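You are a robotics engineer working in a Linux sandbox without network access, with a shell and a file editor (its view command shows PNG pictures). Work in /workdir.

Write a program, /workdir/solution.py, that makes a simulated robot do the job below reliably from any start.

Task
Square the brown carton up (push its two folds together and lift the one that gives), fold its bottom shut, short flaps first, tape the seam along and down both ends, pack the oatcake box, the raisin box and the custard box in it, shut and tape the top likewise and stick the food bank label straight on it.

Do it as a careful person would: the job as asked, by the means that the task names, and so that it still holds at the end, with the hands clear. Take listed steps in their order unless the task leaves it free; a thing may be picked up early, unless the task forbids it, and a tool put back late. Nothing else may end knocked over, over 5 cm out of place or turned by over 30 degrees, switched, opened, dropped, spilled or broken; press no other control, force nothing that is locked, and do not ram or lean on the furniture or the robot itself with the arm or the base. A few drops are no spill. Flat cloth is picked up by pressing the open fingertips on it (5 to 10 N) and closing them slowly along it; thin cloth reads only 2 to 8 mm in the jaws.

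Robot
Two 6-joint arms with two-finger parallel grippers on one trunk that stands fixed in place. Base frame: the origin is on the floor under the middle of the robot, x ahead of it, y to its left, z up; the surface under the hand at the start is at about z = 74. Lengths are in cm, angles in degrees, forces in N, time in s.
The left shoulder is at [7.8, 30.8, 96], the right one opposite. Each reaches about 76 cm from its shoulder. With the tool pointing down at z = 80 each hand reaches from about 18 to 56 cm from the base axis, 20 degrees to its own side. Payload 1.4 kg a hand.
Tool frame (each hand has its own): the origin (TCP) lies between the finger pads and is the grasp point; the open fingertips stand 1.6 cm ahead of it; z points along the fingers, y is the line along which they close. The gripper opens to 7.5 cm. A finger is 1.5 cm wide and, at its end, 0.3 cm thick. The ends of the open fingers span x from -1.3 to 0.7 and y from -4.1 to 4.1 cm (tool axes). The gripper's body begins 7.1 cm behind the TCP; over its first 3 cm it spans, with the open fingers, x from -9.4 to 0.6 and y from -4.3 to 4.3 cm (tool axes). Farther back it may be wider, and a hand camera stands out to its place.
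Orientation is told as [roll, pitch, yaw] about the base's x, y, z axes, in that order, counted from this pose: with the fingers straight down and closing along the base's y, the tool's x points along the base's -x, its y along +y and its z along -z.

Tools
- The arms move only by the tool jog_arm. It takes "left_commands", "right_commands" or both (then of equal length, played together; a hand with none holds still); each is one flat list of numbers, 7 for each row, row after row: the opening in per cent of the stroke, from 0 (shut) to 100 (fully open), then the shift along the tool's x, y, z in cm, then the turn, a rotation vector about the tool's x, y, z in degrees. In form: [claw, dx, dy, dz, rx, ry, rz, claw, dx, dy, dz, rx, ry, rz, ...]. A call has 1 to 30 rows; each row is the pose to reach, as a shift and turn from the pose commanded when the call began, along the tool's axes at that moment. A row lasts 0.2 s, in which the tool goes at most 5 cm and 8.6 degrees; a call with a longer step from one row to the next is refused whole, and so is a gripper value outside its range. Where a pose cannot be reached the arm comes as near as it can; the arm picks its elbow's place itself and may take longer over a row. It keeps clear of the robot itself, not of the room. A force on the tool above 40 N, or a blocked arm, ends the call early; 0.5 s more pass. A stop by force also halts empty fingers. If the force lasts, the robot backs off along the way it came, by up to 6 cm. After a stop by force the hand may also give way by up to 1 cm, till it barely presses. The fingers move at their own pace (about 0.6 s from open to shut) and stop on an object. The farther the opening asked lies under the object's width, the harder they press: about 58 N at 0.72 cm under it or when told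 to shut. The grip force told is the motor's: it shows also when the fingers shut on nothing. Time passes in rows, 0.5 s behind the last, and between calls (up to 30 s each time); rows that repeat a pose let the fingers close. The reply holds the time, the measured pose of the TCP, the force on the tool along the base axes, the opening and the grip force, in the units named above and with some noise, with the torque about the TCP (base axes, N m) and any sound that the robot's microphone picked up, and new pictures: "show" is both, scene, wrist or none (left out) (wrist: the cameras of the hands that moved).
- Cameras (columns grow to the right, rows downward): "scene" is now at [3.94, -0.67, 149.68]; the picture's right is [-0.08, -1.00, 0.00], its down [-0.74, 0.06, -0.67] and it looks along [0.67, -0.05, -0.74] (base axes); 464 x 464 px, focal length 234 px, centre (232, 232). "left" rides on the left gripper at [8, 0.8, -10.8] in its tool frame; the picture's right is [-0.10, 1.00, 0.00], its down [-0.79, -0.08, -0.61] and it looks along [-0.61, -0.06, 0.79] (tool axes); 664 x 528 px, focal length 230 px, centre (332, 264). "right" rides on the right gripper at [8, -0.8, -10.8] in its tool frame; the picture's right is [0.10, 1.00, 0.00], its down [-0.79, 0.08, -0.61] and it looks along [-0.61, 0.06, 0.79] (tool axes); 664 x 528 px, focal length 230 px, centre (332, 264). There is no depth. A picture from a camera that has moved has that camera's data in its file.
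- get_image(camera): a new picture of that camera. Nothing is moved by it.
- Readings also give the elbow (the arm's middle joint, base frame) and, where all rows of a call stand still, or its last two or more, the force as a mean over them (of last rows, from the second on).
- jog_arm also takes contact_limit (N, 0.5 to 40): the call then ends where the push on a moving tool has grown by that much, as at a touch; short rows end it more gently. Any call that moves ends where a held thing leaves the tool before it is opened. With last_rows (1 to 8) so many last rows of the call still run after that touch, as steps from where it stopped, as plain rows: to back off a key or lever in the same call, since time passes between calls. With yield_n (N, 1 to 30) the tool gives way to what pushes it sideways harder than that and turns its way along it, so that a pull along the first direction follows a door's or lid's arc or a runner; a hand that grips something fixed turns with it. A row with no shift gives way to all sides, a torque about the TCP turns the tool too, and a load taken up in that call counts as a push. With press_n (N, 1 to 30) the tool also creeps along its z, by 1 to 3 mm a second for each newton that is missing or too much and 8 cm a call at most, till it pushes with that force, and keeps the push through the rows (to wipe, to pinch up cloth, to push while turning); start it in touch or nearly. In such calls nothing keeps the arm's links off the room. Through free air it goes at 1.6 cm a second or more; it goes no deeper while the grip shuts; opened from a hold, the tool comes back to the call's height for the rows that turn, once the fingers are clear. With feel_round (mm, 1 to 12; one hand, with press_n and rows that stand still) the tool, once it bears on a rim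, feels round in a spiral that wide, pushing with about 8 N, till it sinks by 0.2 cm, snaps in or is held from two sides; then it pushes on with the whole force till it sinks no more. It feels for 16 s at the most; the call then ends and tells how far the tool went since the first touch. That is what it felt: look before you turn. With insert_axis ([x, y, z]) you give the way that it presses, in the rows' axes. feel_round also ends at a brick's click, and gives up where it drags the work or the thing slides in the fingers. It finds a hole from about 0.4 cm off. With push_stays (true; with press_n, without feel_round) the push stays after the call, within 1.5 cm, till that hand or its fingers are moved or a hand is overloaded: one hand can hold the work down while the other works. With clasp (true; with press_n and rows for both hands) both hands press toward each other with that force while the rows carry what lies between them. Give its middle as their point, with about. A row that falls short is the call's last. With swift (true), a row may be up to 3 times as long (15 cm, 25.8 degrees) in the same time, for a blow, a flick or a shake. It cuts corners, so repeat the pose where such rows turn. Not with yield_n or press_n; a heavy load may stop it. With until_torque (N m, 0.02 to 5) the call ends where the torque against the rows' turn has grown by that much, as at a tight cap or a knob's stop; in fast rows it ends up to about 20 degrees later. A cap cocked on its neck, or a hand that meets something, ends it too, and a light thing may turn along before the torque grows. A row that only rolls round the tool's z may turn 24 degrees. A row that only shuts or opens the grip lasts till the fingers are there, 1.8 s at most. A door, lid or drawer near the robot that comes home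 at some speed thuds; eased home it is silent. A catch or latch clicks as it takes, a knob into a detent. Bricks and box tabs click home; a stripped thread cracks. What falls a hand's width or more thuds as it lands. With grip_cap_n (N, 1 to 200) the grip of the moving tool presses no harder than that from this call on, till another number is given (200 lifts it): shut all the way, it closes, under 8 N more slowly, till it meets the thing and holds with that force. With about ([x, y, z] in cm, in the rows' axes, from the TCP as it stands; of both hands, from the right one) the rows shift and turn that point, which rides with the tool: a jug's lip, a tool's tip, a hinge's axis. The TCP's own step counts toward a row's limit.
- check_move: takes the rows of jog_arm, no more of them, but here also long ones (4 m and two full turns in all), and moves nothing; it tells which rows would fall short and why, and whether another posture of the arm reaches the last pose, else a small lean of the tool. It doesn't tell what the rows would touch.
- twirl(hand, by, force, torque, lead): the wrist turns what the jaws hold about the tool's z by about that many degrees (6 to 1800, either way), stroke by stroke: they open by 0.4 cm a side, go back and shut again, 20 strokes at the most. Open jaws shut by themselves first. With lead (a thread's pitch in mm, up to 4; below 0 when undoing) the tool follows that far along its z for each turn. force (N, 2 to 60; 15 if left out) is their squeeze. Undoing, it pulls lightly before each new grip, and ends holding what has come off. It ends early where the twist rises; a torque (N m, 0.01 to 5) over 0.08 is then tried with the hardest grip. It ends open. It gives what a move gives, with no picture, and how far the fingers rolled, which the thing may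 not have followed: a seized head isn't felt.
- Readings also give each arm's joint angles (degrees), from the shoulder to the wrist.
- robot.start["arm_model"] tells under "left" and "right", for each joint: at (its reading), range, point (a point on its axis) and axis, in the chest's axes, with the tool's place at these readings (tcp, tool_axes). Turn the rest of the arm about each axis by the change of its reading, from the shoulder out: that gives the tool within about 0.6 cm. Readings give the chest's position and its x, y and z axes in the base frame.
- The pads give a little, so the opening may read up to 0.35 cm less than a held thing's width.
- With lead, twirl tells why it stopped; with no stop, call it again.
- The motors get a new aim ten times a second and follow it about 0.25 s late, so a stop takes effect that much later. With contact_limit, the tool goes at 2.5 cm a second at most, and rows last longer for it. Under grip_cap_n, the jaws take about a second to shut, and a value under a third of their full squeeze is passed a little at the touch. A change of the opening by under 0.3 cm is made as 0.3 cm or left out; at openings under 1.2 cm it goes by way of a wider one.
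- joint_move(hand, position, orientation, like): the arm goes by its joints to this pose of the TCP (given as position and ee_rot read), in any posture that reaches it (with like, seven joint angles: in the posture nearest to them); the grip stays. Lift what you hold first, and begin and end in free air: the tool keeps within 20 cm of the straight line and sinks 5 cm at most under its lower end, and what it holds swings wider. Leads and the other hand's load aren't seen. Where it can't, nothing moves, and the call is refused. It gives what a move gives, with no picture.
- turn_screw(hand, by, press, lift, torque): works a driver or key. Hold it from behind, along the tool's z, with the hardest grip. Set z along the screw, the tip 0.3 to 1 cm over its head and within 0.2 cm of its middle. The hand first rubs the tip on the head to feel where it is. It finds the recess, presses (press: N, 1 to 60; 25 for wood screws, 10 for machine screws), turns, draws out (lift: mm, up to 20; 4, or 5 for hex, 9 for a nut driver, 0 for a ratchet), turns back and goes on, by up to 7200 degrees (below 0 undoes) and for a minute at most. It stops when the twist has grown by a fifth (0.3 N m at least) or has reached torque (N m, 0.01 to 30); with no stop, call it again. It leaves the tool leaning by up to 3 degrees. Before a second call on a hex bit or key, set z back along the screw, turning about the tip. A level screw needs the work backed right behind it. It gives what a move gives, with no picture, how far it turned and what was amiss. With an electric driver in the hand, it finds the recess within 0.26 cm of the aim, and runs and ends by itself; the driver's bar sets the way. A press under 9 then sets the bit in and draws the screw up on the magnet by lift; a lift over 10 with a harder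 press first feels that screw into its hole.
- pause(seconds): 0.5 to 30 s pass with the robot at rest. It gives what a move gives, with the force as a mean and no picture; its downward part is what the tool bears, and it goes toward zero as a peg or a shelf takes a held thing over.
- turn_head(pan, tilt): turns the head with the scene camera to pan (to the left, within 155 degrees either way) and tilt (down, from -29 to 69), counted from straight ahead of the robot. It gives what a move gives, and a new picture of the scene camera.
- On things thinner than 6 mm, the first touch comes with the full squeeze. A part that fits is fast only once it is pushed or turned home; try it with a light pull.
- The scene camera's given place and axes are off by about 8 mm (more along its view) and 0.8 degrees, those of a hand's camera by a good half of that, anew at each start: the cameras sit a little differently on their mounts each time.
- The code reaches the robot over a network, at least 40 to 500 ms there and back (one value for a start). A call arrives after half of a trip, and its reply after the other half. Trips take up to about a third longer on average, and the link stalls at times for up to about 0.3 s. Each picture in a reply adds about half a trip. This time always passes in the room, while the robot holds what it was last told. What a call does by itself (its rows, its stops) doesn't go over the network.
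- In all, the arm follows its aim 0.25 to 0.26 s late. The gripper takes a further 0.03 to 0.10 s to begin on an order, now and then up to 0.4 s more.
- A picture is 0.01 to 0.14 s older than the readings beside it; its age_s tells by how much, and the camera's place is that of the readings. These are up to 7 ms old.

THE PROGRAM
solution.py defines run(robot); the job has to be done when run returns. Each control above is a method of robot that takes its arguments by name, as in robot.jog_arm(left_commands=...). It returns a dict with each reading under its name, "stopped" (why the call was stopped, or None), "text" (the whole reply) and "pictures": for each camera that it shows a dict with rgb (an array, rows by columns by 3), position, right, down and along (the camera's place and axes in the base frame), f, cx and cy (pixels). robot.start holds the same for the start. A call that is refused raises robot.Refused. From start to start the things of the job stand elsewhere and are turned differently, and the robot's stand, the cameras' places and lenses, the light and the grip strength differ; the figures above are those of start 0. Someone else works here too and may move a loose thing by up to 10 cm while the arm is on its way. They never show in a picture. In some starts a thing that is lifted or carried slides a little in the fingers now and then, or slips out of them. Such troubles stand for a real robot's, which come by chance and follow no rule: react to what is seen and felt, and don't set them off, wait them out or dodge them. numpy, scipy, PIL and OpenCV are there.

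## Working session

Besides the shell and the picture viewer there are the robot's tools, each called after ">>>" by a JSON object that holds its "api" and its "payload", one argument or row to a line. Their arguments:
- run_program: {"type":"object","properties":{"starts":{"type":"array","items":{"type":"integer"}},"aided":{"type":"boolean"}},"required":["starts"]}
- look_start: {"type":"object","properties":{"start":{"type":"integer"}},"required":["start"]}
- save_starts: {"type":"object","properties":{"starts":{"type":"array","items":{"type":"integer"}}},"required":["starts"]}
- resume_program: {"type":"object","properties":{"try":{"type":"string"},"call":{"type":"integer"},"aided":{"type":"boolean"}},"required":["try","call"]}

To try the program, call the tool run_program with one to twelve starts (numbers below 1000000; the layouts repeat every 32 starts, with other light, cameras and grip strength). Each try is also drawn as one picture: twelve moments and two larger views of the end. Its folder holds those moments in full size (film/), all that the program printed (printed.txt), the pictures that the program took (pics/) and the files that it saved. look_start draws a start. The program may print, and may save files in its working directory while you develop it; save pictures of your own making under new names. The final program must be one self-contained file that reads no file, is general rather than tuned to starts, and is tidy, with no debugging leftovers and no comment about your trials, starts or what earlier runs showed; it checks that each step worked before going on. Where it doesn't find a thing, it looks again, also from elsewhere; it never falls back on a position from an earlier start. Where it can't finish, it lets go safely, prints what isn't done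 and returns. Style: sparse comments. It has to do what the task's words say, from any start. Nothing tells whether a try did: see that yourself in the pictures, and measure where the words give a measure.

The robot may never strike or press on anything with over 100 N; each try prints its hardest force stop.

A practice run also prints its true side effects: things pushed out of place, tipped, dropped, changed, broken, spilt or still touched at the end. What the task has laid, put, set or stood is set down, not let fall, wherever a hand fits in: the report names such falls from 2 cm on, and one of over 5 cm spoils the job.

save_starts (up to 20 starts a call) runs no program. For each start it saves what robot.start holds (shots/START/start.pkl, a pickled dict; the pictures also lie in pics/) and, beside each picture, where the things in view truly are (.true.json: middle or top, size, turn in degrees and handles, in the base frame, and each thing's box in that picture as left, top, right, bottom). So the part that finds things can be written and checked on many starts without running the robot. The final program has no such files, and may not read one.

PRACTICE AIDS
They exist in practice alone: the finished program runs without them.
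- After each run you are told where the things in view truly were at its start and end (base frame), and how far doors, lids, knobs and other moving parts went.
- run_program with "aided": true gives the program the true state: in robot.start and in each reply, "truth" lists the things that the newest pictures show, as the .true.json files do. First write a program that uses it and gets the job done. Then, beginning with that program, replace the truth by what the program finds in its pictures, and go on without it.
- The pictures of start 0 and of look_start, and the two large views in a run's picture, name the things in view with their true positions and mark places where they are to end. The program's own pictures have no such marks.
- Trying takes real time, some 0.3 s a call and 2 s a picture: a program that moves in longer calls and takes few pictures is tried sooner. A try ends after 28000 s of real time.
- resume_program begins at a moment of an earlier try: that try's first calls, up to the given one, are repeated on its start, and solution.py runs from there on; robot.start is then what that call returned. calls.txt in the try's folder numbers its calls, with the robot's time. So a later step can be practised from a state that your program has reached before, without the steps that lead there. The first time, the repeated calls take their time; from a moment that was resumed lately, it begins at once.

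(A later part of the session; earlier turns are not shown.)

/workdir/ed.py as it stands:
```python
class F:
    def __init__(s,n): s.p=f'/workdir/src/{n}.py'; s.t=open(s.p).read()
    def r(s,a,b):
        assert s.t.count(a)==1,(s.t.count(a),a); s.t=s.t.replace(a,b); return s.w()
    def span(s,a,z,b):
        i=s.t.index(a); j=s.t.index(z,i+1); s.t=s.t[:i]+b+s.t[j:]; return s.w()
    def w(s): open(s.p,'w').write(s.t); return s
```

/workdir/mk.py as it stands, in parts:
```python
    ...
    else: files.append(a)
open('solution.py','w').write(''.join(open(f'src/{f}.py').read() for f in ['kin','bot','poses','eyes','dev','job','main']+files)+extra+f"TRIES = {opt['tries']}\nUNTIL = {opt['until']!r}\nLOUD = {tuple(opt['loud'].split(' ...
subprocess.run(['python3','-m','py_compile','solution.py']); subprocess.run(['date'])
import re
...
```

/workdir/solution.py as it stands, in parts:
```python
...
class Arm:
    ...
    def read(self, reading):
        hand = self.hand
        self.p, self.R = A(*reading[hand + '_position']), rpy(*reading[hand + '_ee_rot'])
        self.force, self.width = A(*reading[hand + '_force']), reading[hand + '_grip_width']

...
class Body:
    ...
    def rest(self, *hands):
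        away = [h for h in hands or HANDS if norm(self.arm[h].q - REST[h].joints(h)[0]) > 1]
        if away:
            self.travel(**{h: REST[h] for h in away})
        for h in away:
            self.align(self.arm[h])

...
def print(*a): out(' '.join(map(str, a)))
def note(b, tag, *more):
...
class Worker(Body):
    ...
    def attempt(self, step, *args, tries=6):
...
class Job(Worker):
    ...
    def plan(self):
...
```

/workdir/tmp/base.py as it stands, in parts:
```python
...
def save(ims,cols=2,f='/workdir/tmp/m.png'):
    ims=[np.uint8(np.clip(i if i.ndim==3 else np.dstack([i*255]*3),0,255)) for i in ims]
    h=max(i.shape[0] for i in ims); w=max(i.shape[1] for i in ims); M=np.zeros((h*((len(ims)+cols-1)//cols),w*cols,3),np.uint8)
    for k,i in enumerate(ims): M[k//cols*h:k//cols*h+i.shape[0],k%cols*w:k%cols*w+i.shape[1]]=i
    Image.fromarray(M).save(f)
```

View /workdir/runs/144_start18/film.png

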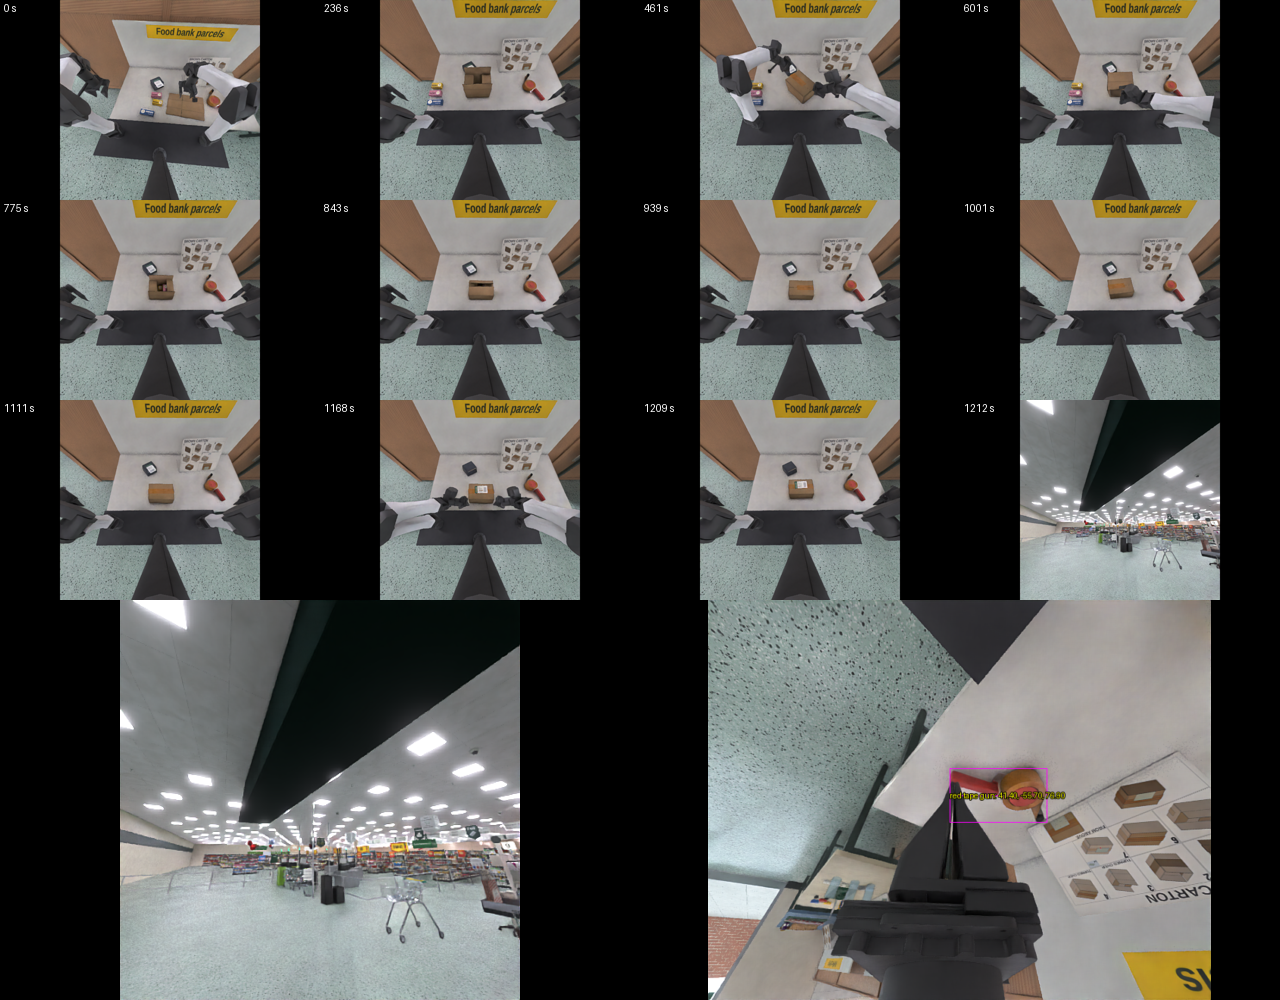

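```bash
cd /workdir && python3 - <<'E'
from PIL import Image
import glob
im=Image.open('runs/144_start18/film.png').crop((1020,750,1212,900)).rotate(180).resize((576,450),Image.BICUBIC)
M=Image.new('RGB',(576+4*200,600)); M.paste(im,(0,0))
k=0
for d in sorted(glob.glob('runs/144_start*')):
    fs=sorted(glob.glob(d+'/pics/*_scene.png'),key=lambda f:int(f.split('/')[-1].split('_')[0]))
    M.paste(Image.open(fs[-2]).crop((190,165,275,250)).resize((200,200),Image.BICUBIC),(576+k%4*200,k//4*200)); k+=1
M.save('tmp/m.png')
E
grep -h "\[done" runs/144*/full.txt | cut -c1-120
```

```text
[done t1180] foo[40.7, -1.6, 84.8] y4 t0 1.86 [2.1 -0.1 10.8] 4.34 
[done t1542] foo[42.0, -0.3, 84.6] y-177 t0 -0.36 [2.6 0.6 10.8] 3.40 
[done t1160] foo[42.6, -2.7, 84.6] y5 t0 3.36 [3.6 -1.5 10.8] 4.36 
[done t1313] foo[45.2, -2.9, 84.5] y0 t0 -0.36 [3.3 -1.8 10.8] -0.12 
[done t1218] foo[43.6, -0.4, 84.5] y0 t0 0.36 [2.  0.3 10.8] -0.40 
[done t1193] foo[44.2, 0.7, 84.5] y-177 t0 3.00 [2.7 1.6 10.8] 4.00 
[done t1417] foo[42.2, -0.8, 84.6] y-173 t0 6.00 [2.8 0.4 10.8] 5.24 
[done t1244] foo[43.4, -0.1, 84.6] y-171 t0 6.78 [2.3 0.7 10.8] 9.30 
[done t1124] foo[41.8, -0.1, 84.8] y-173 t3 6.36 [2.4 1. 10.8] 6.88 
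[done t1692] foo[40.7, -1.4, 84.6] y-175 t0 4.08 [1.7 -0.4 10.8] 5.32 
[done t1309] foo[42.3, 0.0, 84.6] y-175 t3 1.86 [2.1 1.4 10.8] 5.62 
```

View /workdir/tmp/m.png

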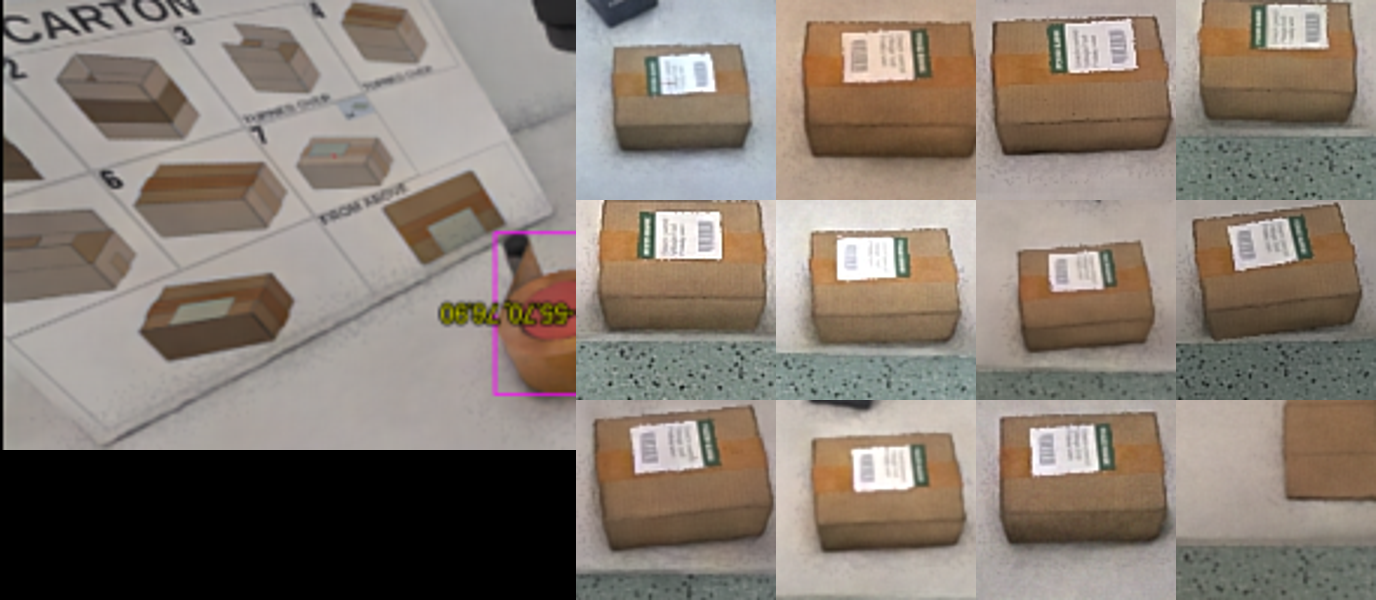

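```bash
cd /workdir && cat > src/final.py <<'E'


def run(robot):
    job = Job(robot)
    steps = job.plan()
    try:
        while steps:
            job.attempt(*steps[0][1:])
            del steps[0]
        print('The carton is packed, taped and labelled.')
    except Trouble as trouble:
        print(f"Stopped: {trouble}. Not done: {', '.join(step[0] for step in steps)}.")
        with suppress(Trouble):
            job.rest()
E
cat > fin.py <<'E'
import re,os,subprocess,sys
os.chdir('/workdir')
s=''.join(open(f'src/{f}.py').read() for f in ['kin','bot','poses','eyes','job','final'])
s=re.sub(r'^ *note\(.*\n','',s,flags=re.M)
out=sys.argv[1] if sys.argv[1:] else 'solution.py'
open(out,'w').write(s); subprocess.run(['python3','-m','py_compile',out]); print(len(s.split('\n')),'lines; note' , s.count('note('))
E
python3 - <<'E'
from ed import F
F('kin').r("import re\n",'"""Squares up, tapes, packs and labels a carton with two arms."""\nimport re\nfrom contextlib import suppress\n')
E
python3 fin.py tmp/final_try.py; python3 -m pyflakes tmp/final_try.py; python3 mk.py tries=4; cp -r src src_bak147
```

```text
2093 lines; note 0
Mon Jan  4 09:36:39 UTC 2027
undefined: set()
python3.13: No module named pyflakes
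```

>>> {"api": "run_program", "payload": {
  "starts": [64,66,68,72,73,74,77,78,81,84,90,94],
  "aided": true
}}

```text
start 64: the program ran to its end; ended at 1451 s after 711 calls; force stops 0; side effects: none; picture: runs/147_start64/film.png
truly, at the start (base frame, cm): brown carton middle [47.8, -18.0, 74.2], turned -92.0 degrees; oatcake box middle [40.4, 10.5, 76.0], turned 91.0 degrees; brown carton inside top [43.3, -17.8, 81.8], turned -92.0 degrees; raisin box middle [54.3, 11.2, 75.8], turned 98.0 degrees; custard box middle [52.3, -1.1, 76.1], turned 171.0 degrees; food bank label middle [76.2, -3.0, 81.5], turned -64.0 degrees; brown carton front bottom flap middle [38.9, -17.6, 74.2], turned to 0.0 degrees (shut 90.0, open 0.0); brown carton left bottom flap middle [39.4, -14.1, 74.8], turned to 0.0 degrees (shut 90.0, open 0.0); brown carton back bottom flap middle [38.3, -32.6, 75.1], turned to 0.0 degrees (shut 90.0, open 0.0); brown carton left wall middle [47.9, -14.4, 74.8], turned to 2.0 degrees (shut 90.0, open 0.0); brown carton back wall middle [47.2, -32.9, 75.1], turned to 178.0 degrees (shut 90.0, open 0.0); brown carton left top flap middle [56.4, -14.8, 74.8], turned to 0.0 degrees (shut 90.0, open 0.0); brown carton front top flap middle [56.7, -18.3, 74.2], turned to 0.0 degrees (shut 90.0, open 0.0); brown carton back top flap middle [56.1, -33.3, 75.1], turned to 0.0 degrees (shut 90.0, open 0.0)
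truly, at the end (base frame, cm): brown carton middle [49.7, -0.5, 79.2], turned -85.0 degrees; food bank label middle [44.1, -1.4, 84.5], turned 6.0 degrees
truly, parts that move: brown carton front bottom flap turns from 90 (shut) to 0 (open) degrees: 0 at the start, -2 to 90.7 on the way, 90 at the end; brown carton left bottom flap turns from 90 (shut) to 0 (open) degrees: 0 at the start, 0 to 160.9 on the way, 89.7 at the end; brown carton back bottom flap turns from 90 (shut) to 0 (open) degrees: 0 at the start, -8.5 to 90.5 on the way, 90 at the end; brown carton left wall turns from 90 (shut) to 0 (open) degrees: 2 at the start, 2 to 135 on the way, 88.3 at the end; brown carton back wall turns from 90 (shut) to 0 (open) degrees: 178 at the start, 45 to 178 on the way, 91.7 at the end; brown carton left top flap turns from 90 (shut) to 0 (open) degrees: 0 at the start, -1.5 to 96.6 on the way, 89.9 at the end; brown carton front top flap turns from 90 (shut) to 0 (open) degrees: 0 at the start, -1.8 to 90.3 on the way, 90 at the end; brown carton back top flap turns from 90 (shut) to 0 (open) degrees: 0 at the start, -2.5 to 90.3 on the way, 90.2 at the end
END stow 1445.9

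start 66: the program ran to its end; ended at 1359 s after 760 calls; force stops 0; side effects: none; picture: runs/147_start66/film.png
truly, at the start (base frame, cm): brown carton middle [37.0, -12.5, 74.2], turned -90.0 degrees; oatcake box middle [26.3, 6.2, 76.0], turned -99.0 degrees; brown carton inside top [32.5, -12.5, 81.8], turned -90.0 degrees; raisin box middle [37.3, 6.3, 75.8], turned 72.0 degrees; custard box middle [48.2, 11.4, 76.1], turned -106.0 degrees; food bank label middle [59.0, 0.0, 81.5], turned -90.0 degrees; brown carton back bottom flap middle [28.1, -27.5, 75.1], turned to 0.0 degrees (shut 90.0, open 0.0); brown carton back wall middle [37.0, -27.5, 75.1], turned to 178.0 degrees (shut 90.0, open 0.0); brown carton front bottom flap middle [28.1, -12.5, 74.2], turned to 0.0 degrees (shut 90.0, open 0.0); brown carton left bottom flap middle [28.5, -9.0, 74.8], turned to 0.0 degrees (shut 90.0, open 0.0); brown carton left wall middle [37.0, -9.0, 74.8], turned to 2.0 degrees (shut 90.0, open 0.0); brown carton back top flap middle [45.9, -27.5, 75.1], turned to 0.0 degrees (shut 90.0, open 0.0); brown carton front top flap middle [45.9, -12.5, 74.2], turned to 0.0 degrees (shut 90.0, open 0.0); brown carton left top flap middle [45.5, -9.0, 74.8], turned to 0.0 degrees (shut 90.0, open 0.0); red tape gun middle [43.4, -49.6, 76.9], turned 10.0 degrees; label feeder middle [61.6, 0.0, 77.7], turned -90.0 degrees
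truly, at the end (base frame, cm): brown carton middle [46.8, -1.2, 79.2], turned -92.0 degrees; food bank label middle [41.5, -1.0, 84.7], turned 176.0 degrees; red tape gun middle [43.1, -50.0, 76.9], turned 10.0 degrees
truly, parts that move: brown carton back bottom flap turns from 90 (shut) to 0 (open) degrees: 0 at the start, -4.7 to 90.4 on the way, 90 at the end; brown carton back wall turns from 90 (shut) to 0 (open) degrees: 178 at the start, 45 to 178 on the way, 92.2 at the end; brown carton front bottom flap turns from 90 (shut) to 0 (open) degrees: 0 at the start, -2.7 to 90.5 on the way, 90 at the end; brown carton left bottom flap turns from 90 (shut) to 0 (open) degrees: 0 at the start, 0 to 162.5 on the way, 89.7 at the end; brown carton left wall turns from 90 (shut) to 0 (open) degrees: 2 at the start, 2 to 135 on the way, 87.8 at the end; brown carton back top flap turns from 90 (shut) to 0 (open) degrees: 0 at the start, -3.6 to 90.3 on the way, 88.9 at the end; brown carton front top flap turns from 90 (shut) to 0 (open) degrees: 0 at the start, -1.5 to 90.3 on the way, 90 at the end; brown carton left top flap turns from 90 (shut) to 0 (open) degrees: 0 at the start, -1.6 to 96.8 on the way, 89.7 at the end
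  ! t920 heard: thud
  ! t920 stopped in row 30 (right hand): the held thing left the tool; the commanded pose is now the measured one
tape_end: an arm was stopped on its way
  ! t1258 stopped in row 4 (left hand): the held thing left the tool; the commanded pose is now the measured one
END stow 1355.4

start 68: the program ran to its end; ended at 1446 s after 718 calls; force stops 0; side effects: none; picture: runs/147_start68/film.png
truly, at the start (base frame, cm): brown carton middle [41.4, -18.0, 74.2], turned -84.0 degrees; oatcake box middle [39.7, 10.4, 76.0], turned -120.0 degrees; brown carton inside top [36.9, -18.4, 81.8], turned -84.0 degrees; raisin box middle [51.1, 4.8, 75.8], turned 99.0 degrees; custard box middle [63.1, 7.4, 76.1], turned -34.0 degrees; food bank label middle [70.2, -11.2, 81.5], turned -64.0 degrees; brown carton left bottom flap middle [32.6, -15.3, 74.8], turned to 0.0 degrees (shut 90.0, open 0.0); brown carton front bottom flap middle [32.5, -18.9, 74.2], turned to 0.0 degrees (shut 90.0, open 0.0); brown carton left wall middle [41.0, -14.5, 74.8], turned to 2.0 degrees (shut 90.0, open 0.0); brown carton back bottom flap middle [34.0, -33.8, 75.1], turned to 0.0 degrees (shut 90.0, open 0.0); brown carton back wall middle [42.8, -32.9, 75.1], turned to 178.0 degrees (shut 90.0, open 0.0); brown carton left top flap middle [49.5, -13.7, 74.8], turned to 0.0 degrees (shut 90.0, open 0.0); brown carton front top flap middle [50.2, -17.1, 74.2], turned to 0.0 degrees (shut 90.0, open 0.0); brown carton back top flap middle [51.6, -32.1, 75.1], turned to 0.0 degrees (shut 90.0, open 0.0); label feeder middle [72.5, -10.1, 77.7], turned -64.0 degrees
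truly, at the end (base frame, cm): brown carton middle [47.1, -0.9, 79.2], turned -92.0 degrees; food bank label middle [41.9, -0.8, 84.5], turned -1.0 degrees
truly, parts that move: brown carton left bottom flap turns from 90 (shut) to 0 (open) degrees: 0 at the start, 0 to 164.5 on the way, 89.7 at the end; brown carton front bottom flap turns from 90 (shut) to 0 (open) degrees: 0 at the start, -2.7 to 90.5 on the way, 90 at the end; brown carton left wall turns from 90 (shut) to 0 (open) degrees: 2 at the start, 2 to 135 on the way, 87.4 at the end; brown carton back bottom flap turns from 90 (shut) to 0 (open) degrees: 0 at the start, -3.7 to 90.5 on the way, 90 at the end; brown carton back wall turns from 90 (shut) to 0 (open) degrees: 178 at the start, 45 to 178 on the way, 92.6 at the end; brown carton left top flap turns from 90 (shut) to 0 (open) degrees: 0 at the start, 0 to 96.9 on the way, 90 at the end; brown carton front top flap turns from 90 (shut) to 0 (open) degrees: 0 at the start, -1.2 to 90.3 on the way, 90.3 at the end; brown carton back top flap turns from 90 (shut) to 0 (open) degrees: 0 at the start, -2.9 to 90.3 on the way, 90.1 at the end
END stow 1440.9

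start 72: the program ran to its end; ended at 1253 s after 727 calls; force stops 0; side effects: none; picture: runs/147_start72/film.png
truly, at the start (base frame, cm): brown carton middle [38.0, -4.2, 74.2], turned -60.0 degrees; oatcake box middle [31.1, 27.0, 76.0], turned -86.0 degrees; brown carton inside top [34.1, -6.5, 81.8], turned -60.0 degrees; raisin box middle [40.3, 18.1, 75.8], turned -109.0 degrees; custard box middle [51.5, 26.7, 76.1], turned 120.0 degrees; food bank label middle [60.9, 8.3, 81.5], turned -76.0 degrees; brown carton left bottom flap middle [28.9, -5.5, 74.8], turned to 0.0 degrees (shut 90.0, open 0.0); brown carton front bottom flap middle [30.3, -8.7, 74.2], turned to 0.0 degrees (shut 90.0, open 0.0); brown carton left wall middle [36.2, -1.2, 74.8], turned to 2.0 degrees (shut 90.0, open 0.0); brown carton back bottom flap middle [37.9, -21.6, 75.1], turned to 0.0 degrees (shut 90.0, open 0.0); brown carton back wall middle [45.6, -17.1, 75.1], turned to 178.0 degrees (shut 90.0, open 0.0); brown carton left top flap middle [43.5, 3.1, 74.8], turned to 0.0 degrees (shut 90.0, open 0.0); brown carton front top flap middle [45.6, 0.3, 74.2], turned to 0.0 degrees (shut 90.0, open 0.0); brown carton back top flap middle [53.2, -12.6, 75.1], turned to 0.0 degrees (shut 90.0, open 0.0); red tape gun middle [42.3, -37.7, 76.9], turned 11.0 degrees; label feeder middle [63.5, 9.0, 77.7], turned -76.0 degrees
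truly, at the end (base frame, cm): brown carton middle [46.8, -0.7, 79.2], turned -90.0 degrees; food bank label middle [41.5, -0.3, 84.6], turned -1.0 degrees; red tape gun middle [40.8, -39.6, 76.9], turned 25.0 degrees
truly, parts that move: brown carton left bottom flap turns from 90 (shut) to 0 (open) degrees: 0 at the start, 0 to 160.7 on the way, 89.7 at the end; brown carton front bottom flap turns from 90 (shut) to 0 (open) degrees: 0 at the start, -1.5 to 90.5 on the way, 90 at the end; brown carton left wall turns from 90 (shut) to 0 (open) degrees: 2 at the start, 2 to 135 on the way, 87.6 at the end; brown carton back bottom flap turns from 90 (shut) to 0 (open) degrees: 0 at the start, -5.9 to 90.4 on the way, 90 at the end; brown carton back wall turns from 90 (shut) to 0 (open) degrees: 178 at the start, 45 to 178 on the way, 92.4 at the end; brown carton left top flap turns from 90 (shut) to 0 (open) degrees: 0 at the start, 0 to 97 on the way, 89.8 at the end; brown carton front top flap turns from 90 (shut) to 0 (open) degrees: 0 at the start, -1.2 to 90.3 on the way, 90.1 at the end; brown carton back top flap turns from 90 (shut) to 0 (open) degrees: 0 at the start, -3.3 to 90.3 on the way, 89.2 at the end
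END stow 1250.2

start 73: the program ran to its end; ended at 1560 s after 725 calls; force stops 0; side effects: none; picture: runs/147_start73/film.png
truly, at the start (base frame, cm): brown carton middle [45.9, -16.8, 74.2], turned -54.0 degrees; oatcake box middle [30.3, 14.3, 76.0], turned -58.0 degrees; brown carton inside top [42.3, -19.4, 81.8], turned -54.0 degrees; raisin box middle [44.6, 18.2, 75.8], turned -12.0 degrees; custard box middle [52.9, 5.4, 76.1], turned 50.0 degrees; food bank label middle [66.7, 3.3, 81.5], turned -73.0 degrees; brown carton left bottom flap middle [37.0, -19.0, 74.8], turned to 0.0 degrees (shut 90.0, open 0.0); brown carton front bottom flap middle [38.8, -22.0, 74.2], turned to 0.0 degrees (shut 90.0, open 0.0); brown carton left wall middle [43.9, -13.9, 74.8], turned to 2.0 degrees (shut 90.0, open 0.0); brown carton left top flap middle [50.7, -8.9, 74.8], turned to 0.0 degrees (shut 90.0, open 0.0); brown carton back bottom flap middle [47.6, -34.1, 75.1], turned to 0.0 degrees (shut 90.0, open 0.0); brown carton front top flap middle [53.1, -11.5, 74.2], turned to 0.0 degrees (shut 90.0, open 0.0); brown carton back wall middle [54.8, -28.9, 75.1], turned to 178.0 degrees (shut 90.0, open 0.0); brown carton back top flap middle [62.0, -23.6, 75.1], turned to 0.0 degrees (shut 90.0, open 0.0); red tape gun middle [52.9, -52.0, 76.9], turned 24.0 degrees
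truly, at the end (base frame, cm): brown carton middle [47.0, -1.2, 79.2], turned -91.0 degrees; food bank label middle [41.8, -2.2, 84.5], turned -3.0 degrees
truly, parts that move: brown carton left bottom flap turns from 90 (shut) to 0 (open) degrees: 0 at the start, 0 to 161.1 on the way, 89.7 at the end; brown carton front bottom flap turns from 90 (shut) to 0 (open) degrees: 0 at the start, -3 to 90.5 on the way, 90 at the end; brown carton left wall turns from 90 (shut) to 0 (open) degrees: 2 at the start, 2 to 135 on the way, 87.4 at the end; brown carton left top flap turns from 90 (shut) to 0 (open) degrees: 0 at the start, -1.5 to 96.7 on the way, 89.9 at the end; brown carton back bottom flap turns from 90 (shut) to 0 (open) degrees: 0 at the start, -7.4 to 90.5 on the way, 90 at the end; brown carton front top flap turns from 90 (shut) to 0 (open) degrees: 0 at the start, -2.2 to 90.3 on the way, 90.1 at the end; brown carton back wall turns from 90 (shut) to 0 (open) degrees: 178 at the start, 45 to 178 on the way, 92.6 at the end; brown carton back top flap turns from 90 (shut) to 0 (open) degrees: 0 at the start, -7.2 to 90.3 on the way, 90.2 at the end
  ! t55 stopped in row 3 (left hand): the held thing left the tool; the commanded pose is now the measured one
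clear_table: an arm was stopped
  ! t828 heard: thud
  ! t828 stopped in row 9 (left hand): the held thing left the tool; the commanded pose is now the measured one
pack: an arm was stopped on its way
END stow 1554.3

start 74: the program ran to its end; ended at 1643 s after 813 calls; force stops 1, the hardest at 40 N; side effects: none; picture: runs/147_start74/film.png
truly, at the start (base frame, cm): brown carton middle [40.7, -6.7, 74.2], turned -90.0 degrees; oatcake box middle [32.1, 23.4, 76.0], turned 75.0 degrees; brown carton inside top [36.2, -6.7, 81.8], turned -90.0 degrees; raisin box middle [49.0, 11.6, 75.8], turned -51.0 degrees; custard box middle [62.6, 16.8, 76.1], turned 4.0 degrees; food bank label middle [64.0, 5.0, 81.5], turned -90.0 degrees; brown carton front bottom flap middle [31.8, -6.7, 74.2], turned to 0.0 degrees (shut 90.0, open 0.0); brown carton left bottom flap middle [32.2, -3.2, 74.8], turned to 0.0 degrees (shut 90.0, open 0.0); brown carton back bottom flap middle [31.7, -21.7, 75.1], turned to 0.0 degrees (shut 90.0, open 0.0); brown carton left wall middle [40.7, -3.2, 74.8], turned to 2.0 degrees (shut 90.0, open 0.0); brown carton back wall middle [40.6, -21.7, 75.1], turned to 178.0 degrees (shut 90.0, open 0.0); brown carton front top flap middle [49.5, -6.7, 74.2], turned to 0.0 degrees (shut 90.0, open 0.0); brown carton left top flap middle [49.2, -3.2, 74.8], turned to 0.0 degrees (shut 90.0, open 0.0); brown carton back top flap middle [49.5, -21.7, 75.1], turned to 0.0 degrees (shut 90.0, open 0.0); red tape gun middle [48.4, -44.6, 76.9], turned 10.0 degrees; label feeder middle [66.6, 5.0, 77.7], turned -90.0 degrees
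truly, at the end (base frame, cm): brown carton middle [46.6, -0.6, 79.2], turned -90.0 degrees; food bank label middle [41.5, -0.7, 84.5], turned -179.0 degrees; red tape gun middle [48.2, -45.0, 76.9], turned 11.0 degrees
truly, parts that move: brown carton front bottom flap turns from 90 (shut) to 0 (open) degrees: 0 at the start, -0.4 to 90.5 on the way, 90 at the end; brown carton left bottom flap turns from 90 (shut) to 0 (open) degrees: 0 at the start, 0 to 163.1 on the way, 89.7 at the end; brown carton back bottom flap turns from 90 (shut) to 0 (open) degrees: 0 at the start, -5.8 to 90.4 on the way, 90 at the end; brown carton left wall turns from 90 (shut) to 0 (open) degrees: 2 at the start, 2 to 135 on the way, 87.6 at the end; brown carton back wall turns from 90 (shut) to 0 (open) degrees: 178 at the start, 45 to 178 on the way, 92.4 at the end; brown carton front top flap turns from 90 (shut) to 0 (open) degrees: 0 at the start, -1.3 to 90.3 on the way, 90 at the end; brown carton left top flap turns from 90 (shut) to 0 (open) degrees: 0 at the start, 0 to 96.8 on the way, 89.7 at the end; brown carton back top flap turns from 90 (shut) to 0 (open) degrees: 0 at the start, -1.8 to 90.3 on the way, 90 at the end
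clear_table: the oatcake box has moved
  ! t89 stopped in row 8 (left hand): the held thing left the tool; the commanded pose is now the measured one
clear_table: an arm was stopped on its way
  ! t172 stopped in row 19 (left hand): the force on the tool passed its limit at 40 N (the readings are from after the stop); the commanded pose is now the measured one
square_up: an arm was stopped
  ! t1130 heard: thud
  ! t1130 stopped in row 30 (right hand): the held thing left the tool; the commanded pose is now the measured one
tape_end: an arm was stopped on its way
END stow 1638.2

start 77: the program ran to its end; ended at 1309 s after 688 calls; force stops 0; side effects: none; picture: runs/147_start77/film.png
truly, at the start (base frame, cm): brown carton middle [42.0, -17.5, 74.2], turned -90.0 degrees; oatcake box middle [28.8, 11.6, 76.0], turned -104.0 degrees; brown carton inside top [37.5, -17.5, 81.8], turned -90.0 degrees; raisin box middle [41.0, 5.0, 75.8], turned -94.0 degrees; custard box middle [51.6, 9.0, 76.1], turned 53.0 degrees; food bank label middle [64.0, -5.0, 81.5], turned -90.0 degrees; brown carton back bottom flap middle [33.1, -32.5, 75.1], turned to 0.0 degrees (shut 90.0, open 0.0); brown carton front bottom flap middle [33.1, -17.5, 74.2], turned to 0.0 degrees (shut 90.0, open 0.0); brown carton left bottom flap middle [33.5, -14.0, 74.8], turned to 0.0 degrees (shut 90.0, open 0.0); brown carton back wall middle [42.0, -32.5, 75.1], turned to 178.0 degrees (shut 90.0, open 0.0); brown carton left wall middle [42.0, -14.0, 74.8], turned to 2.0 degrees (shut 90.0, open 0.0); brown carton back top flap middle [50.9, -32.5, 75.1], turned to 0.0 degrees (shut 90.0, open 0.0); brown carton front top flap middle [50.9, -17.5, 74.2],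 turned to 0.0 degrees (shut 90.0, open 0.0); brown carton left top flap middle [50.5, -14.0, 74.8], turned to 0.0 degrees (shut 90.0, open 0.0); label feeder middle [66.6, -5.0, 77.7], turned -90.0 degrees; red tape gun middle [48.4, -54.6, 76.9], turned 10.0 degrees
truly, at the end (base frame, cm): brown carton middle [46.8, 0.0, 79.2], turned -86.0 degrees; food bank label middle [41.3, 0.1, 84.5], turned -174.0 degrees; red tape gun middle [46.5, -55.7, 76.9], turned 20.0 degrees
truly, parts that move: brown carton back bottom flap turns from 90 (shut) to 0 (open) degrees: 0 at the start, -5.1 to 90.5 on the way, 90 at the end; brown carton front bottom flap turns from 90 (shut) to 0 (open) degrees: 0 at the start, -2.5 to 90.5 on the way, 90 at the end; brown carton left bottom flap turns from 90 (shut) to 0 (open) degrees: 0 at the start, 0 to 161.3 on the way, 89.7 at the end; brown carton back wall turns from 90 (shut) to 0 (open) degrees: 178 at the start, 45 to 178 on the way, 92.6 at the end; brown carton left wall turns from 90 (shut) to 0 (open) degrees: 2 at the start, 2 to 135 on the way, 87.4 at the end; brown carton back top flap turns from 90 (shut) to 0 (open) degrees: 0 at the start, -3.7 to 90.3 on the way, 90.2 at the end; brown carton front top flap turns from 90 (shut) to 0 (open) degrees: 0 at the start, 0 to 90.3 on the way, 90.3 at the end; brown carton left top flap turns from 90 (shut) to 0 (open) degrees: 0 at the start, 0 to 96.7 on the way, 90 at the end
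END stow 1304.8

start 78: the program ran to its end; ended at 1202 s after 677 calls; force stops 0; side effects: none; picture: runs/147_start78/film.png
truly, at the start (base frame, cm): brown carton middle [42.0, -17.5, 74.2], turned -90.0 degrees; oatcake box middle [29.5, 14.3, 76.0], turned -99.0 degrees; brown carton inside top [37.5, -17.5, 81.8], turned -90.0 degrees; raisin box middle [29.3, 1.9, 75.8], turned -4.0 degrees; custard box middle [58.5, 7.7, 76.1], turned 157.0 degrees; food bank label middle [64.0, -5.0, 81.5], turned -90.0 degrees; brown carton left bottom flap middle [33.5, -14.0, 74.8], turned to 0.0 degrees (shut 90.0, open 0.0); brown carton front bottom flap middle [33.1, -17.5, 74.2], turned to 0.0 degrees (shut 90.0, open 0.0); brown carton left wall middle [42.0, -14.0, 74.8], turned to 2.0 degrees (shut 90.0, open 0.0); brown carton back bottom flap middle [33.1, -32.5, 75.1], turned to 0.0 degrees (shut 90.0, open 0.0); brown carton back wall middle [42.0, -32.5, 75.1], turned to 178.0 degrees (shut 90.0, open 0.0); brown carton left top flap middle [50.5, -14.0, 74.8], turned to 0.0 degrees (shut 90.0, open 0.0); brown carton front top flap middle [50.9, -17.5, 74.2], turned to 0.0 degrees (shut 90.0, open 0.0); brown carton back top flap middle [50.9, -32.5, 75.1], turned to 0.0 degrees (shut 90.0, open 0.0); label feeder middle [66.6, -5.0, 77.7], turned -90.0 degrees; red tape gun middle [48.4, -54.6, 76.9], turned 10.0 degrees
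truly, at the end (base frame, cm): brown carton middle [47.0, -0.5, 79.2], turned -84.0 degrees; food bank label middle [42.2, -2.4, 84.5], turned -171.0 degrees; red tape gun middle [48.2, -57.4, 76.9], turned 20.0 degrees
truly, parts that move: brown carton left bottom flap turns from 90 (shut) to 0 (open) degrees: 0 at the start, 0 to 160.3 on the way, 89.6 at the end; brown carton front bottom flap turns from 90 (shut) to 0 (open) degrees: 0 at the start, -3 to 90.5 on the way, 89.8 at the end; brown carton left wall turns from 90 (shut) to 0 (open) degrees: 2 at the start, 2 to 135 on the way, 88 at the end; brown carton back bottom flap turns from 90 (shut) to 0 (open) degrees: 0 at the start, -7.8 to 90.4 on the way, 89.8 at the end; brown carton back wall turns from 90 (shut) to 0 (open) degrees: 178 at the start, 45 to 178 on the way, 92 at the end; brown carton left top flap turns from 90 (shut) to 0 (open) degrees: 0 at the start, -3.7 to 96.9 on the way, 89.7 at the end; brown carton front top flap turns from 90 (shut) to 0 (open) degrees: 0 at the start, -1.3 to 90.3 on the way, 90 at the end; brown carton back top flap turns from 90 (shut) to 0 (open) degrees: 0 at the start, -5.1 to 90.3 on the way, 89.8 at the end
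clear_table: the raisin box has moved
END stow 1198.4

start 81: the program ran to its end; ended at 279 s after 121 calls; force stops 0; side effects: none; picture: runs/147_start81/film.png
truly, at the start (base frame, cm): brown carton middle [32.6, -13.0, 74.2], turned -89.0 degrees; oatcake box middle [25.5, 7.2, 76.0], turned -102.0 degrees; brown carton inside top [28.1, -13.1, 81.8], turned -89.0 degrees; raisin box middle [37.7, 6.2, 75.8], turned -94.0 degrees; custard box middle [53.7, 10.7, 76.1], turned 171.0 degrees; food bank label middle [54.4, -7.9, 81.5], turned -88.0 degrees; brown carton left wall middle [32.5, -9.5, 74.8], turned to 2.0 degrees (shut 90.0, open 0.0); brown carton front bottom flap middle [23.7, -13.1, 74.2], turned to 0.0 degrees (shut 90.0, open 0.0); brown carton left bottom flap middle [24.0, -9.6, 74.8], turned to 0.0 degrees (shut 90.0, open 0.0); brown carton back wall middle [32.8, -28.0, 75.1], turned to 178.0 degrees (shut 90.0, open 0.0); brown carton back bottom flap middle [24.0, -28.1, 75.1], turned to 0.0 degrees (shut 90.0, open 0.0); brown carton left top flap middle [41.0, -9.3, 74.8], turned to 0.0 degrees (shut 90.0, open 0.0); brown carton front top flap middle [41.5, -12.8, 74.2], turned to 0.0 degrees (shut 90.0, open 0.0); brown carton back top flap middle [41.7, -27.8, 75.1], turned to 0.0 degrees (shut 90.0, open 0.0); label feeder middle [57.0, -7.8, 77.7], turned -88.0 degrees
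truly, at the end (base frame, cm): brown carton middle [44.9, 7.6, 75.6], turned -97.0 degrees; oatcake box middle [31.5, 30.6, 76.0], turned 2.0 degrees; brown carton inside top [39.8, 8.2, 82.9], turned -97.0 degrees; raisin box middle [43.5, 38.3, 75.8], turned -87.0 degrees; custard box middle [31.2, 39.9, 76.1], turned -177.0 degrees; food bank label middle [58.8, -6.5, 82.0], turned -95.0 degrees; red tape gun middle [42.3, -56.1, 76.9], turned 12.0 degrees
truly, parts that move: brown carton left wall turns from 90 (shut) to 0 (open) degrees: 2 at the start, 2 to 35.4 on the way, 17 at the end; brown carton front bottom flap turns from 90 (shut) to 0 (open) degrees: 0 at the start, -15.7 to 0 on the way, -2.3 at the end; brown carton left bottom flap turns from 90 (shut) to 0 (open) degrees: 0 at the start, 0 to 0.4 on the way, 0.4 at the end; brown carton back wall turns from 90 (shut) to 0 (open) degrees: 178 at the start, 144.6 to 178 on the way, 163 at the end; brown carton back bottom flap turns from 90 (shut) to 0 (open) degrees: 0 at the start, -4 to 0 on the way, -0.9 at the end; brown carton left top flap turns from 90 (shut) to 0 (open) degrees: 0 at the start, -1.1 to 0 on the way, -1.1 at the end; brown carton front top flap turns from 90 (shut) to 0 (open) degrees: 0 at the start, 0 to 3.5 on the way, 1.1 at the end; brown carton back top flap turns from 90 (shut) to 0 (open) degrees: 0 at the start, -1.4 to 8.6 on the way, -1.4 at the end
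clear_table: the raisin box has moved
  ! t215 left hand out of reach, approached as far as the arm can: row 3 (row 3: the arm would meet the robot's body; short by 0.6 cm and 1.0 degrees)
square_up: the fold did not come up
square_up: no free way for the arms
square_up: no free way for the arms
square_up: no free way for the arms
TROUBLE square no free way for the arms 269.4
END square 269.4

start 84: the program ran to its end; ended at 1641 s after 913 calls; force stops 0; side effects: none; picture: runs/147_start84/film.png
truly, at the start (base frame, cm): brown carton middle [44.6, -2.3, 74.2], turned -70.0 degrees; oatcake box middle [31.5, 18.4, 76.0], turned -85.0 degrees; brown carton inside top [40.4, -3.9, 81.8], turned -70.0 degrees; raisin box middle [48.0, 25.7, 75.8], turned -84.0 degrees; custard box middle [62.5, 20.6, 76.1], turned 7.0 degrees; food bank label middle [63.3, 5.2, 81.5], turned -59.0 degrees; brown carton left bottom flap middle [35.4, -1.9, 74.8], turned to 0.0 degrees (shut 90.0, open 0.0); brown carton front bottom flap middle [36.3, -5.4, 74.2], turned to 0.0 degrees (shut 90.0, open 0.0); brown carton left wall middle [43.4, 1.0, 74.8], turned to 2.0 degrees (shut 90.0, open 0.0); brown carton left top flap middle [51.4, 3.8, 74.8], turned to 0.0 degrees (shut 90.0, open 0.0); brown carton back bottom flap middle [41.4, -19.5, 75.1], turned to 0.0 degrees (shut 90.0, open 0.0); brown carton front top flap middle [53.0, 0.7, 74.2], turned to 0.0 degrees (shut 90.0, open 0.0); brown carton back wall middle [49.7, -16.4, 75.1], turned to 178.0 degrees (shut 90.0, open 0.0); label feeder middle [65.6, 6.5, 77.7], turned -59.0 degrees; brown carton back top flap middle [58.1, -13.4, 75.1], turned to 0.0 degrees (shut 90.0, open 0.0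)
truly, at the end (base frame, cm): brown carton middle [46.7, -1.0, 79.2], turned -92.0 degrees; food bank label middle [41.3, -0.3, 84.8], turned -3.0 degrees; red tape gun middle [49.0, -42.9, 76.9], turned -11.0 degrees
truly, parts that move: brown carton left bottom flap turns from 90 (shut) to 0 (open) degrees: 0 at the start, 0 to 162.8 on the way, 89.7 at the end; brown carton front bottom flap turns from 90 (shut) to 0 (open) degrees: 0 at the start, -2.1 to 90.5 on the way, 90 at the end; brown carton left wall turns from 90 (shut) to 0 (open) degrees: 2 at the start, 2 to 135 on the way, 88.1 at the end; brown carton left top flap turns from 90 (shut) to 0 (open) degrees: 0 at the start, 0 to 96.9 on the way, 89.7 at the end; brown carton back bottom flap turns from 90 (shut) to 0 (open) degrees: 0 at the start, -6.5 to 90.4 on the way, 90 at the end; brown carton front top flap turns from 90 (shut) to 0 (open) degrees: 0 at the start, -2.4 to 90.3 on the way, 90 at the end; brown carton back wall turns from 90 (shut) to 0 (open) degrees: 178 at the start, 45 to 178 on the way, 91.9 at the end; brown carton back top flap turns from 90 (shut) to 0 (open) degrees: 0 at the start, -4.8 to 90.3 on the way, 88.2 at the end
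  ! t593 heard: thud
  ! t593 stopped in row 30 (right hand): the held thing left the tool; the commanded pose is now the measured one
tape_end: an arm was stopped on its way
  ! t648 stopped in row 5 (right hand): the held thing left the tool; the commanded pose is now the measured one
tape_end: an arm was stopped
  ! t706 heard: thud
  ! t706 stopped in row 26 (right hand): the held thing left the tool; the commanded pose is now the measured one
tape_end: an arm was stopped on its way
  ! t997 stopped in row 3 (left hand): the held thing left the tool; the commanded pose is now the measured one
pack: an arm was stopped
  ! t1192 stopped in row 26 (right hand): the held thing left the tool; the commanded pose is now the measured one
tape_end: an arm was stopped on its way
END stow 1637.5

start 90: the program ran to its end; ended at 1406 s after 722 calls; force stops 0; side effects: none; picture: runs/147_start90/film.png
truly, at the start (base frame, cm): brown carton middle [53.4, -18.8, 74.2], turned -93.0 degrees; oatcake box middle [40.5, 10.0, 76.0], turned -100.0 degrees; brown carton inside top [48.9, -18.6, 81.8], turned -93.0 degrees; raisin box middle [50.5, 3.6, 75.8], turned 97.0 degrees; custard box middle [62.3, 10.8, 76.1], turned 155.0 degrees; food bank label middle [71.4, -15.1, 81.5], turned -88.0 degrees; brown carton back bottom flap middle [43.7, -33.4, 75.1], turned to 0.0 degrees (shut 90.0, open 0.0); brown carton front bottom flap middle [44.5, -18.4, 74.2], turned to 0.0 degrees (shut 90.0, open 0.0); brown carton left bottom flap middle [45.1, -14.9, 74.8], turned to 0.0 degrees (shut 90.0, open 0.0); brown carton back wall middle [52.6, -33.8, 75.1], turned to 178.0 degrees (shut 90.0, open 0.0); brown carton left wall middle [53.5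, -15.3, 74.8], turned to 2.0 degrees (shut 90.0, open 0.0); brown carton back top flap middle [61.5, -34.3, 75.1], turned to 0.0 degrees (shut 90.0, open 0.0); brown carton front top flap middle [62.2, -19.3, 74.2], turned to 0.0 degrees (shut 90.0, open 0.0); brown carton left top flap middle [62.0, -15.8, 74.8], turned to 0.0 degrees (shut 90.0, open 0.0)
truly, at the end (base frame, cm): brown carton middle [34.9, -2.8, 79.2], turned 86.0 degrees; food bank label middle [71.4, -15.1, 81.5], turned -88.0 degrees; brown carton right top flap middle [43.3, 4.2, 83.5], turned to 96.5 degrees (shut 90.0, open 0.0); brown carton front top flap middle [37.9, -3.1, 86.6], turned to 52.7 degrees (shut 90.0, open 0.0); brown carton back top flap middle [50.6, -3.5, 88.1], turned to -4.5 degrees (shut 90.0, open 0.0); brown carton right wall middle [43.4, 8.0, 79.2], turned to 88.0 degrees (shut 90.0, open 0.0); brown carton back wall middle [50.3, -3.5, 79.2], turned to 92.0 degrees (shut 90.0, open 0.0); brown carton left top flap middle [41.9, -10.5, 84.0], turned to 88.5 degrees (shut 90.0, open 0.0)
truly, parts that move: brown carton back bottom flap turns from 90 (shut) to 0 (open) degrees: 0 at the start, -3.7 to 90.6 on the way, 90 at the end; brown carton front bottom flap turns from 90 (shut) to 0 (open) degrees: 0 at the start, -1.9 to 90.6 on the way, 90 at the end; brown carton left bottom flap turns from 90 (shut) to 0 (open) degrees: 0 at the start, 0 to 161.2 on the way, 89.7 at the end; brown carton back wall turns from 90 (shut) to 0 (open) degrees: 178 at the start, 45 to 178 on the way, 92 at the end; brown carton left wall turns from 90 (shut) to 0 (open) degrees: 2 at the start, 2 to 135 on the way, 88 at the end; brown carton back top flap turns from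 90 (shut) to 0 (open) degrees: 0 at the start, -4.5 to 69.3 on the way, -4.5 at the end; brown carton front top flap turns from 90 (shut) to 0 (open) degrees: 0 at the start, -1.8 to 90.3 on the way, 52.7 at the end; brown carton left top flap turns from 90 (shut) to 0 (open) degrees: 0 at the start, 0 to 96.8 on the way, 88.5 at the end
tape_end: the tape does not cover the seam and the end
tape_end: the tape does not cover the seam and the end
tape_end: the tape does not cover the seam and the end
tape_end: the carton has moved
TROUBLE tape3 the carton has moved 1402.4
END tape3 1402.4

start 94: the program ran to its end; ended at 1612 s after 856 calls; force stops 0; side effects: none; picture: runs/147_start94/film.png
truly, at the start (base frame, cm): oatcake box middle [40.5, 19.0, 76.0], turned -124.0 degrees; brown carton inside top [47.5, -12.5, 81.8], turned -90.0 degrees; raisin box middle [53.2, 8.1, 75.8], turned -132.0 degrees; custard box middle [68.5, 13.4, 76.1], turned 50.0 degrees; food bank label middle [74.0, 0.0, 81.5], turned -90.0 degrees; brown carton front bottom flap middle [43.1, -12.5, 74.2], turned to 0.0 degrees (shut 90.0, open 0.0); brown carton left bottom flap middle [43.5, -9.0, 74.8], turned to 0.0 degrees (shut 90.0, open 0.0); brown carton back bottom flap middle [43.1, -27.5, 75.1], turned to 0.0 degrees (shut 90.0, open 0.0); brown carton left wall middle [52.0, -9.0, 74.8], turned to 2.0 degrees (shut 90.0, open 0.0); brown carton back wall middle [52.0, -27.5, 75.1], turned to 178.0 degrees (shut 90.0, open 0.0); brown carton left top flap middle [60.5, -9.0, 74.8], turned to 0.0 degrees (shut 90.0, open 0.0); brown carton front top flap middle [60.9, -12.5, 74.2], turned to 0.0 degrees (shut 90.0, open 0.0); brown carton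 back top flap middle [60.9, -27.5, 75.1], turned to 0.0 degrees (shut 90.0, open 0.0)
truly, at the end (base frame, cm): brown carton middle [49.6, -0.2, 79.2], turned -86.0 degrees; food bank label middle [43.9, -1.5, 84.5], turned -177.0 degrees
truly, parts that move: brown carton front bottom flap turns from 90 (shut) to 0 (open) degrees: 0 at the start, -1.9 to 90.5 on the way, 90 at the end; brown carton left bottom flap turns from 90 (shut) to 0 (open) degrees: 0 at the start, 0 to 160.6 on the way, 89.7 at the end; brown carton back bottom flap turns from 90 (shut) to 0 (open) degrees: 0 at the start, -5 to 90.4 on the way, 90 at the end; brown carton left wall turns from 90 (shut) to 0 (open) degrees: 2 at the start, 2 to 135 on the way, 87.5 at the end; brown carton back wall turns from 90 (shut) to 0 (open) degrees: 178 at the start, 45 to 178 on the way, 92.5 at the end; brown carton left top flap turns from 90 (shut) to 0 (open) degrees: 0 at the start, 0 to 96.8 on the way, 89.7 at the end; brown carton front top flap turns from 90 (shut) to 0 (open) degrees: 0 at the start, -1.4 to 90.3 on the way, 90 at the end; brown carton back top flap turns from 90 (shut) to 0 (open) degrees: 0 at the start, -2.9 to 90.3 on the way, 89.9 at the end
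  ! t442 stopped in row 5 (right hand): the held thing left the tool; the commanded pose is now the measured one
tape_end: an arm was stopped
  ! t467 stopped in row 5 (right hand): the held thing left the tool; the commanded pose is now the measured one
tape_end: an arm was stopped
  ! t1164 stopped in row 5 (right hand): the held thing left the tool; the commanded pose is now the measured one
tape_end: an arm was stopped
END stow 1607.6
```

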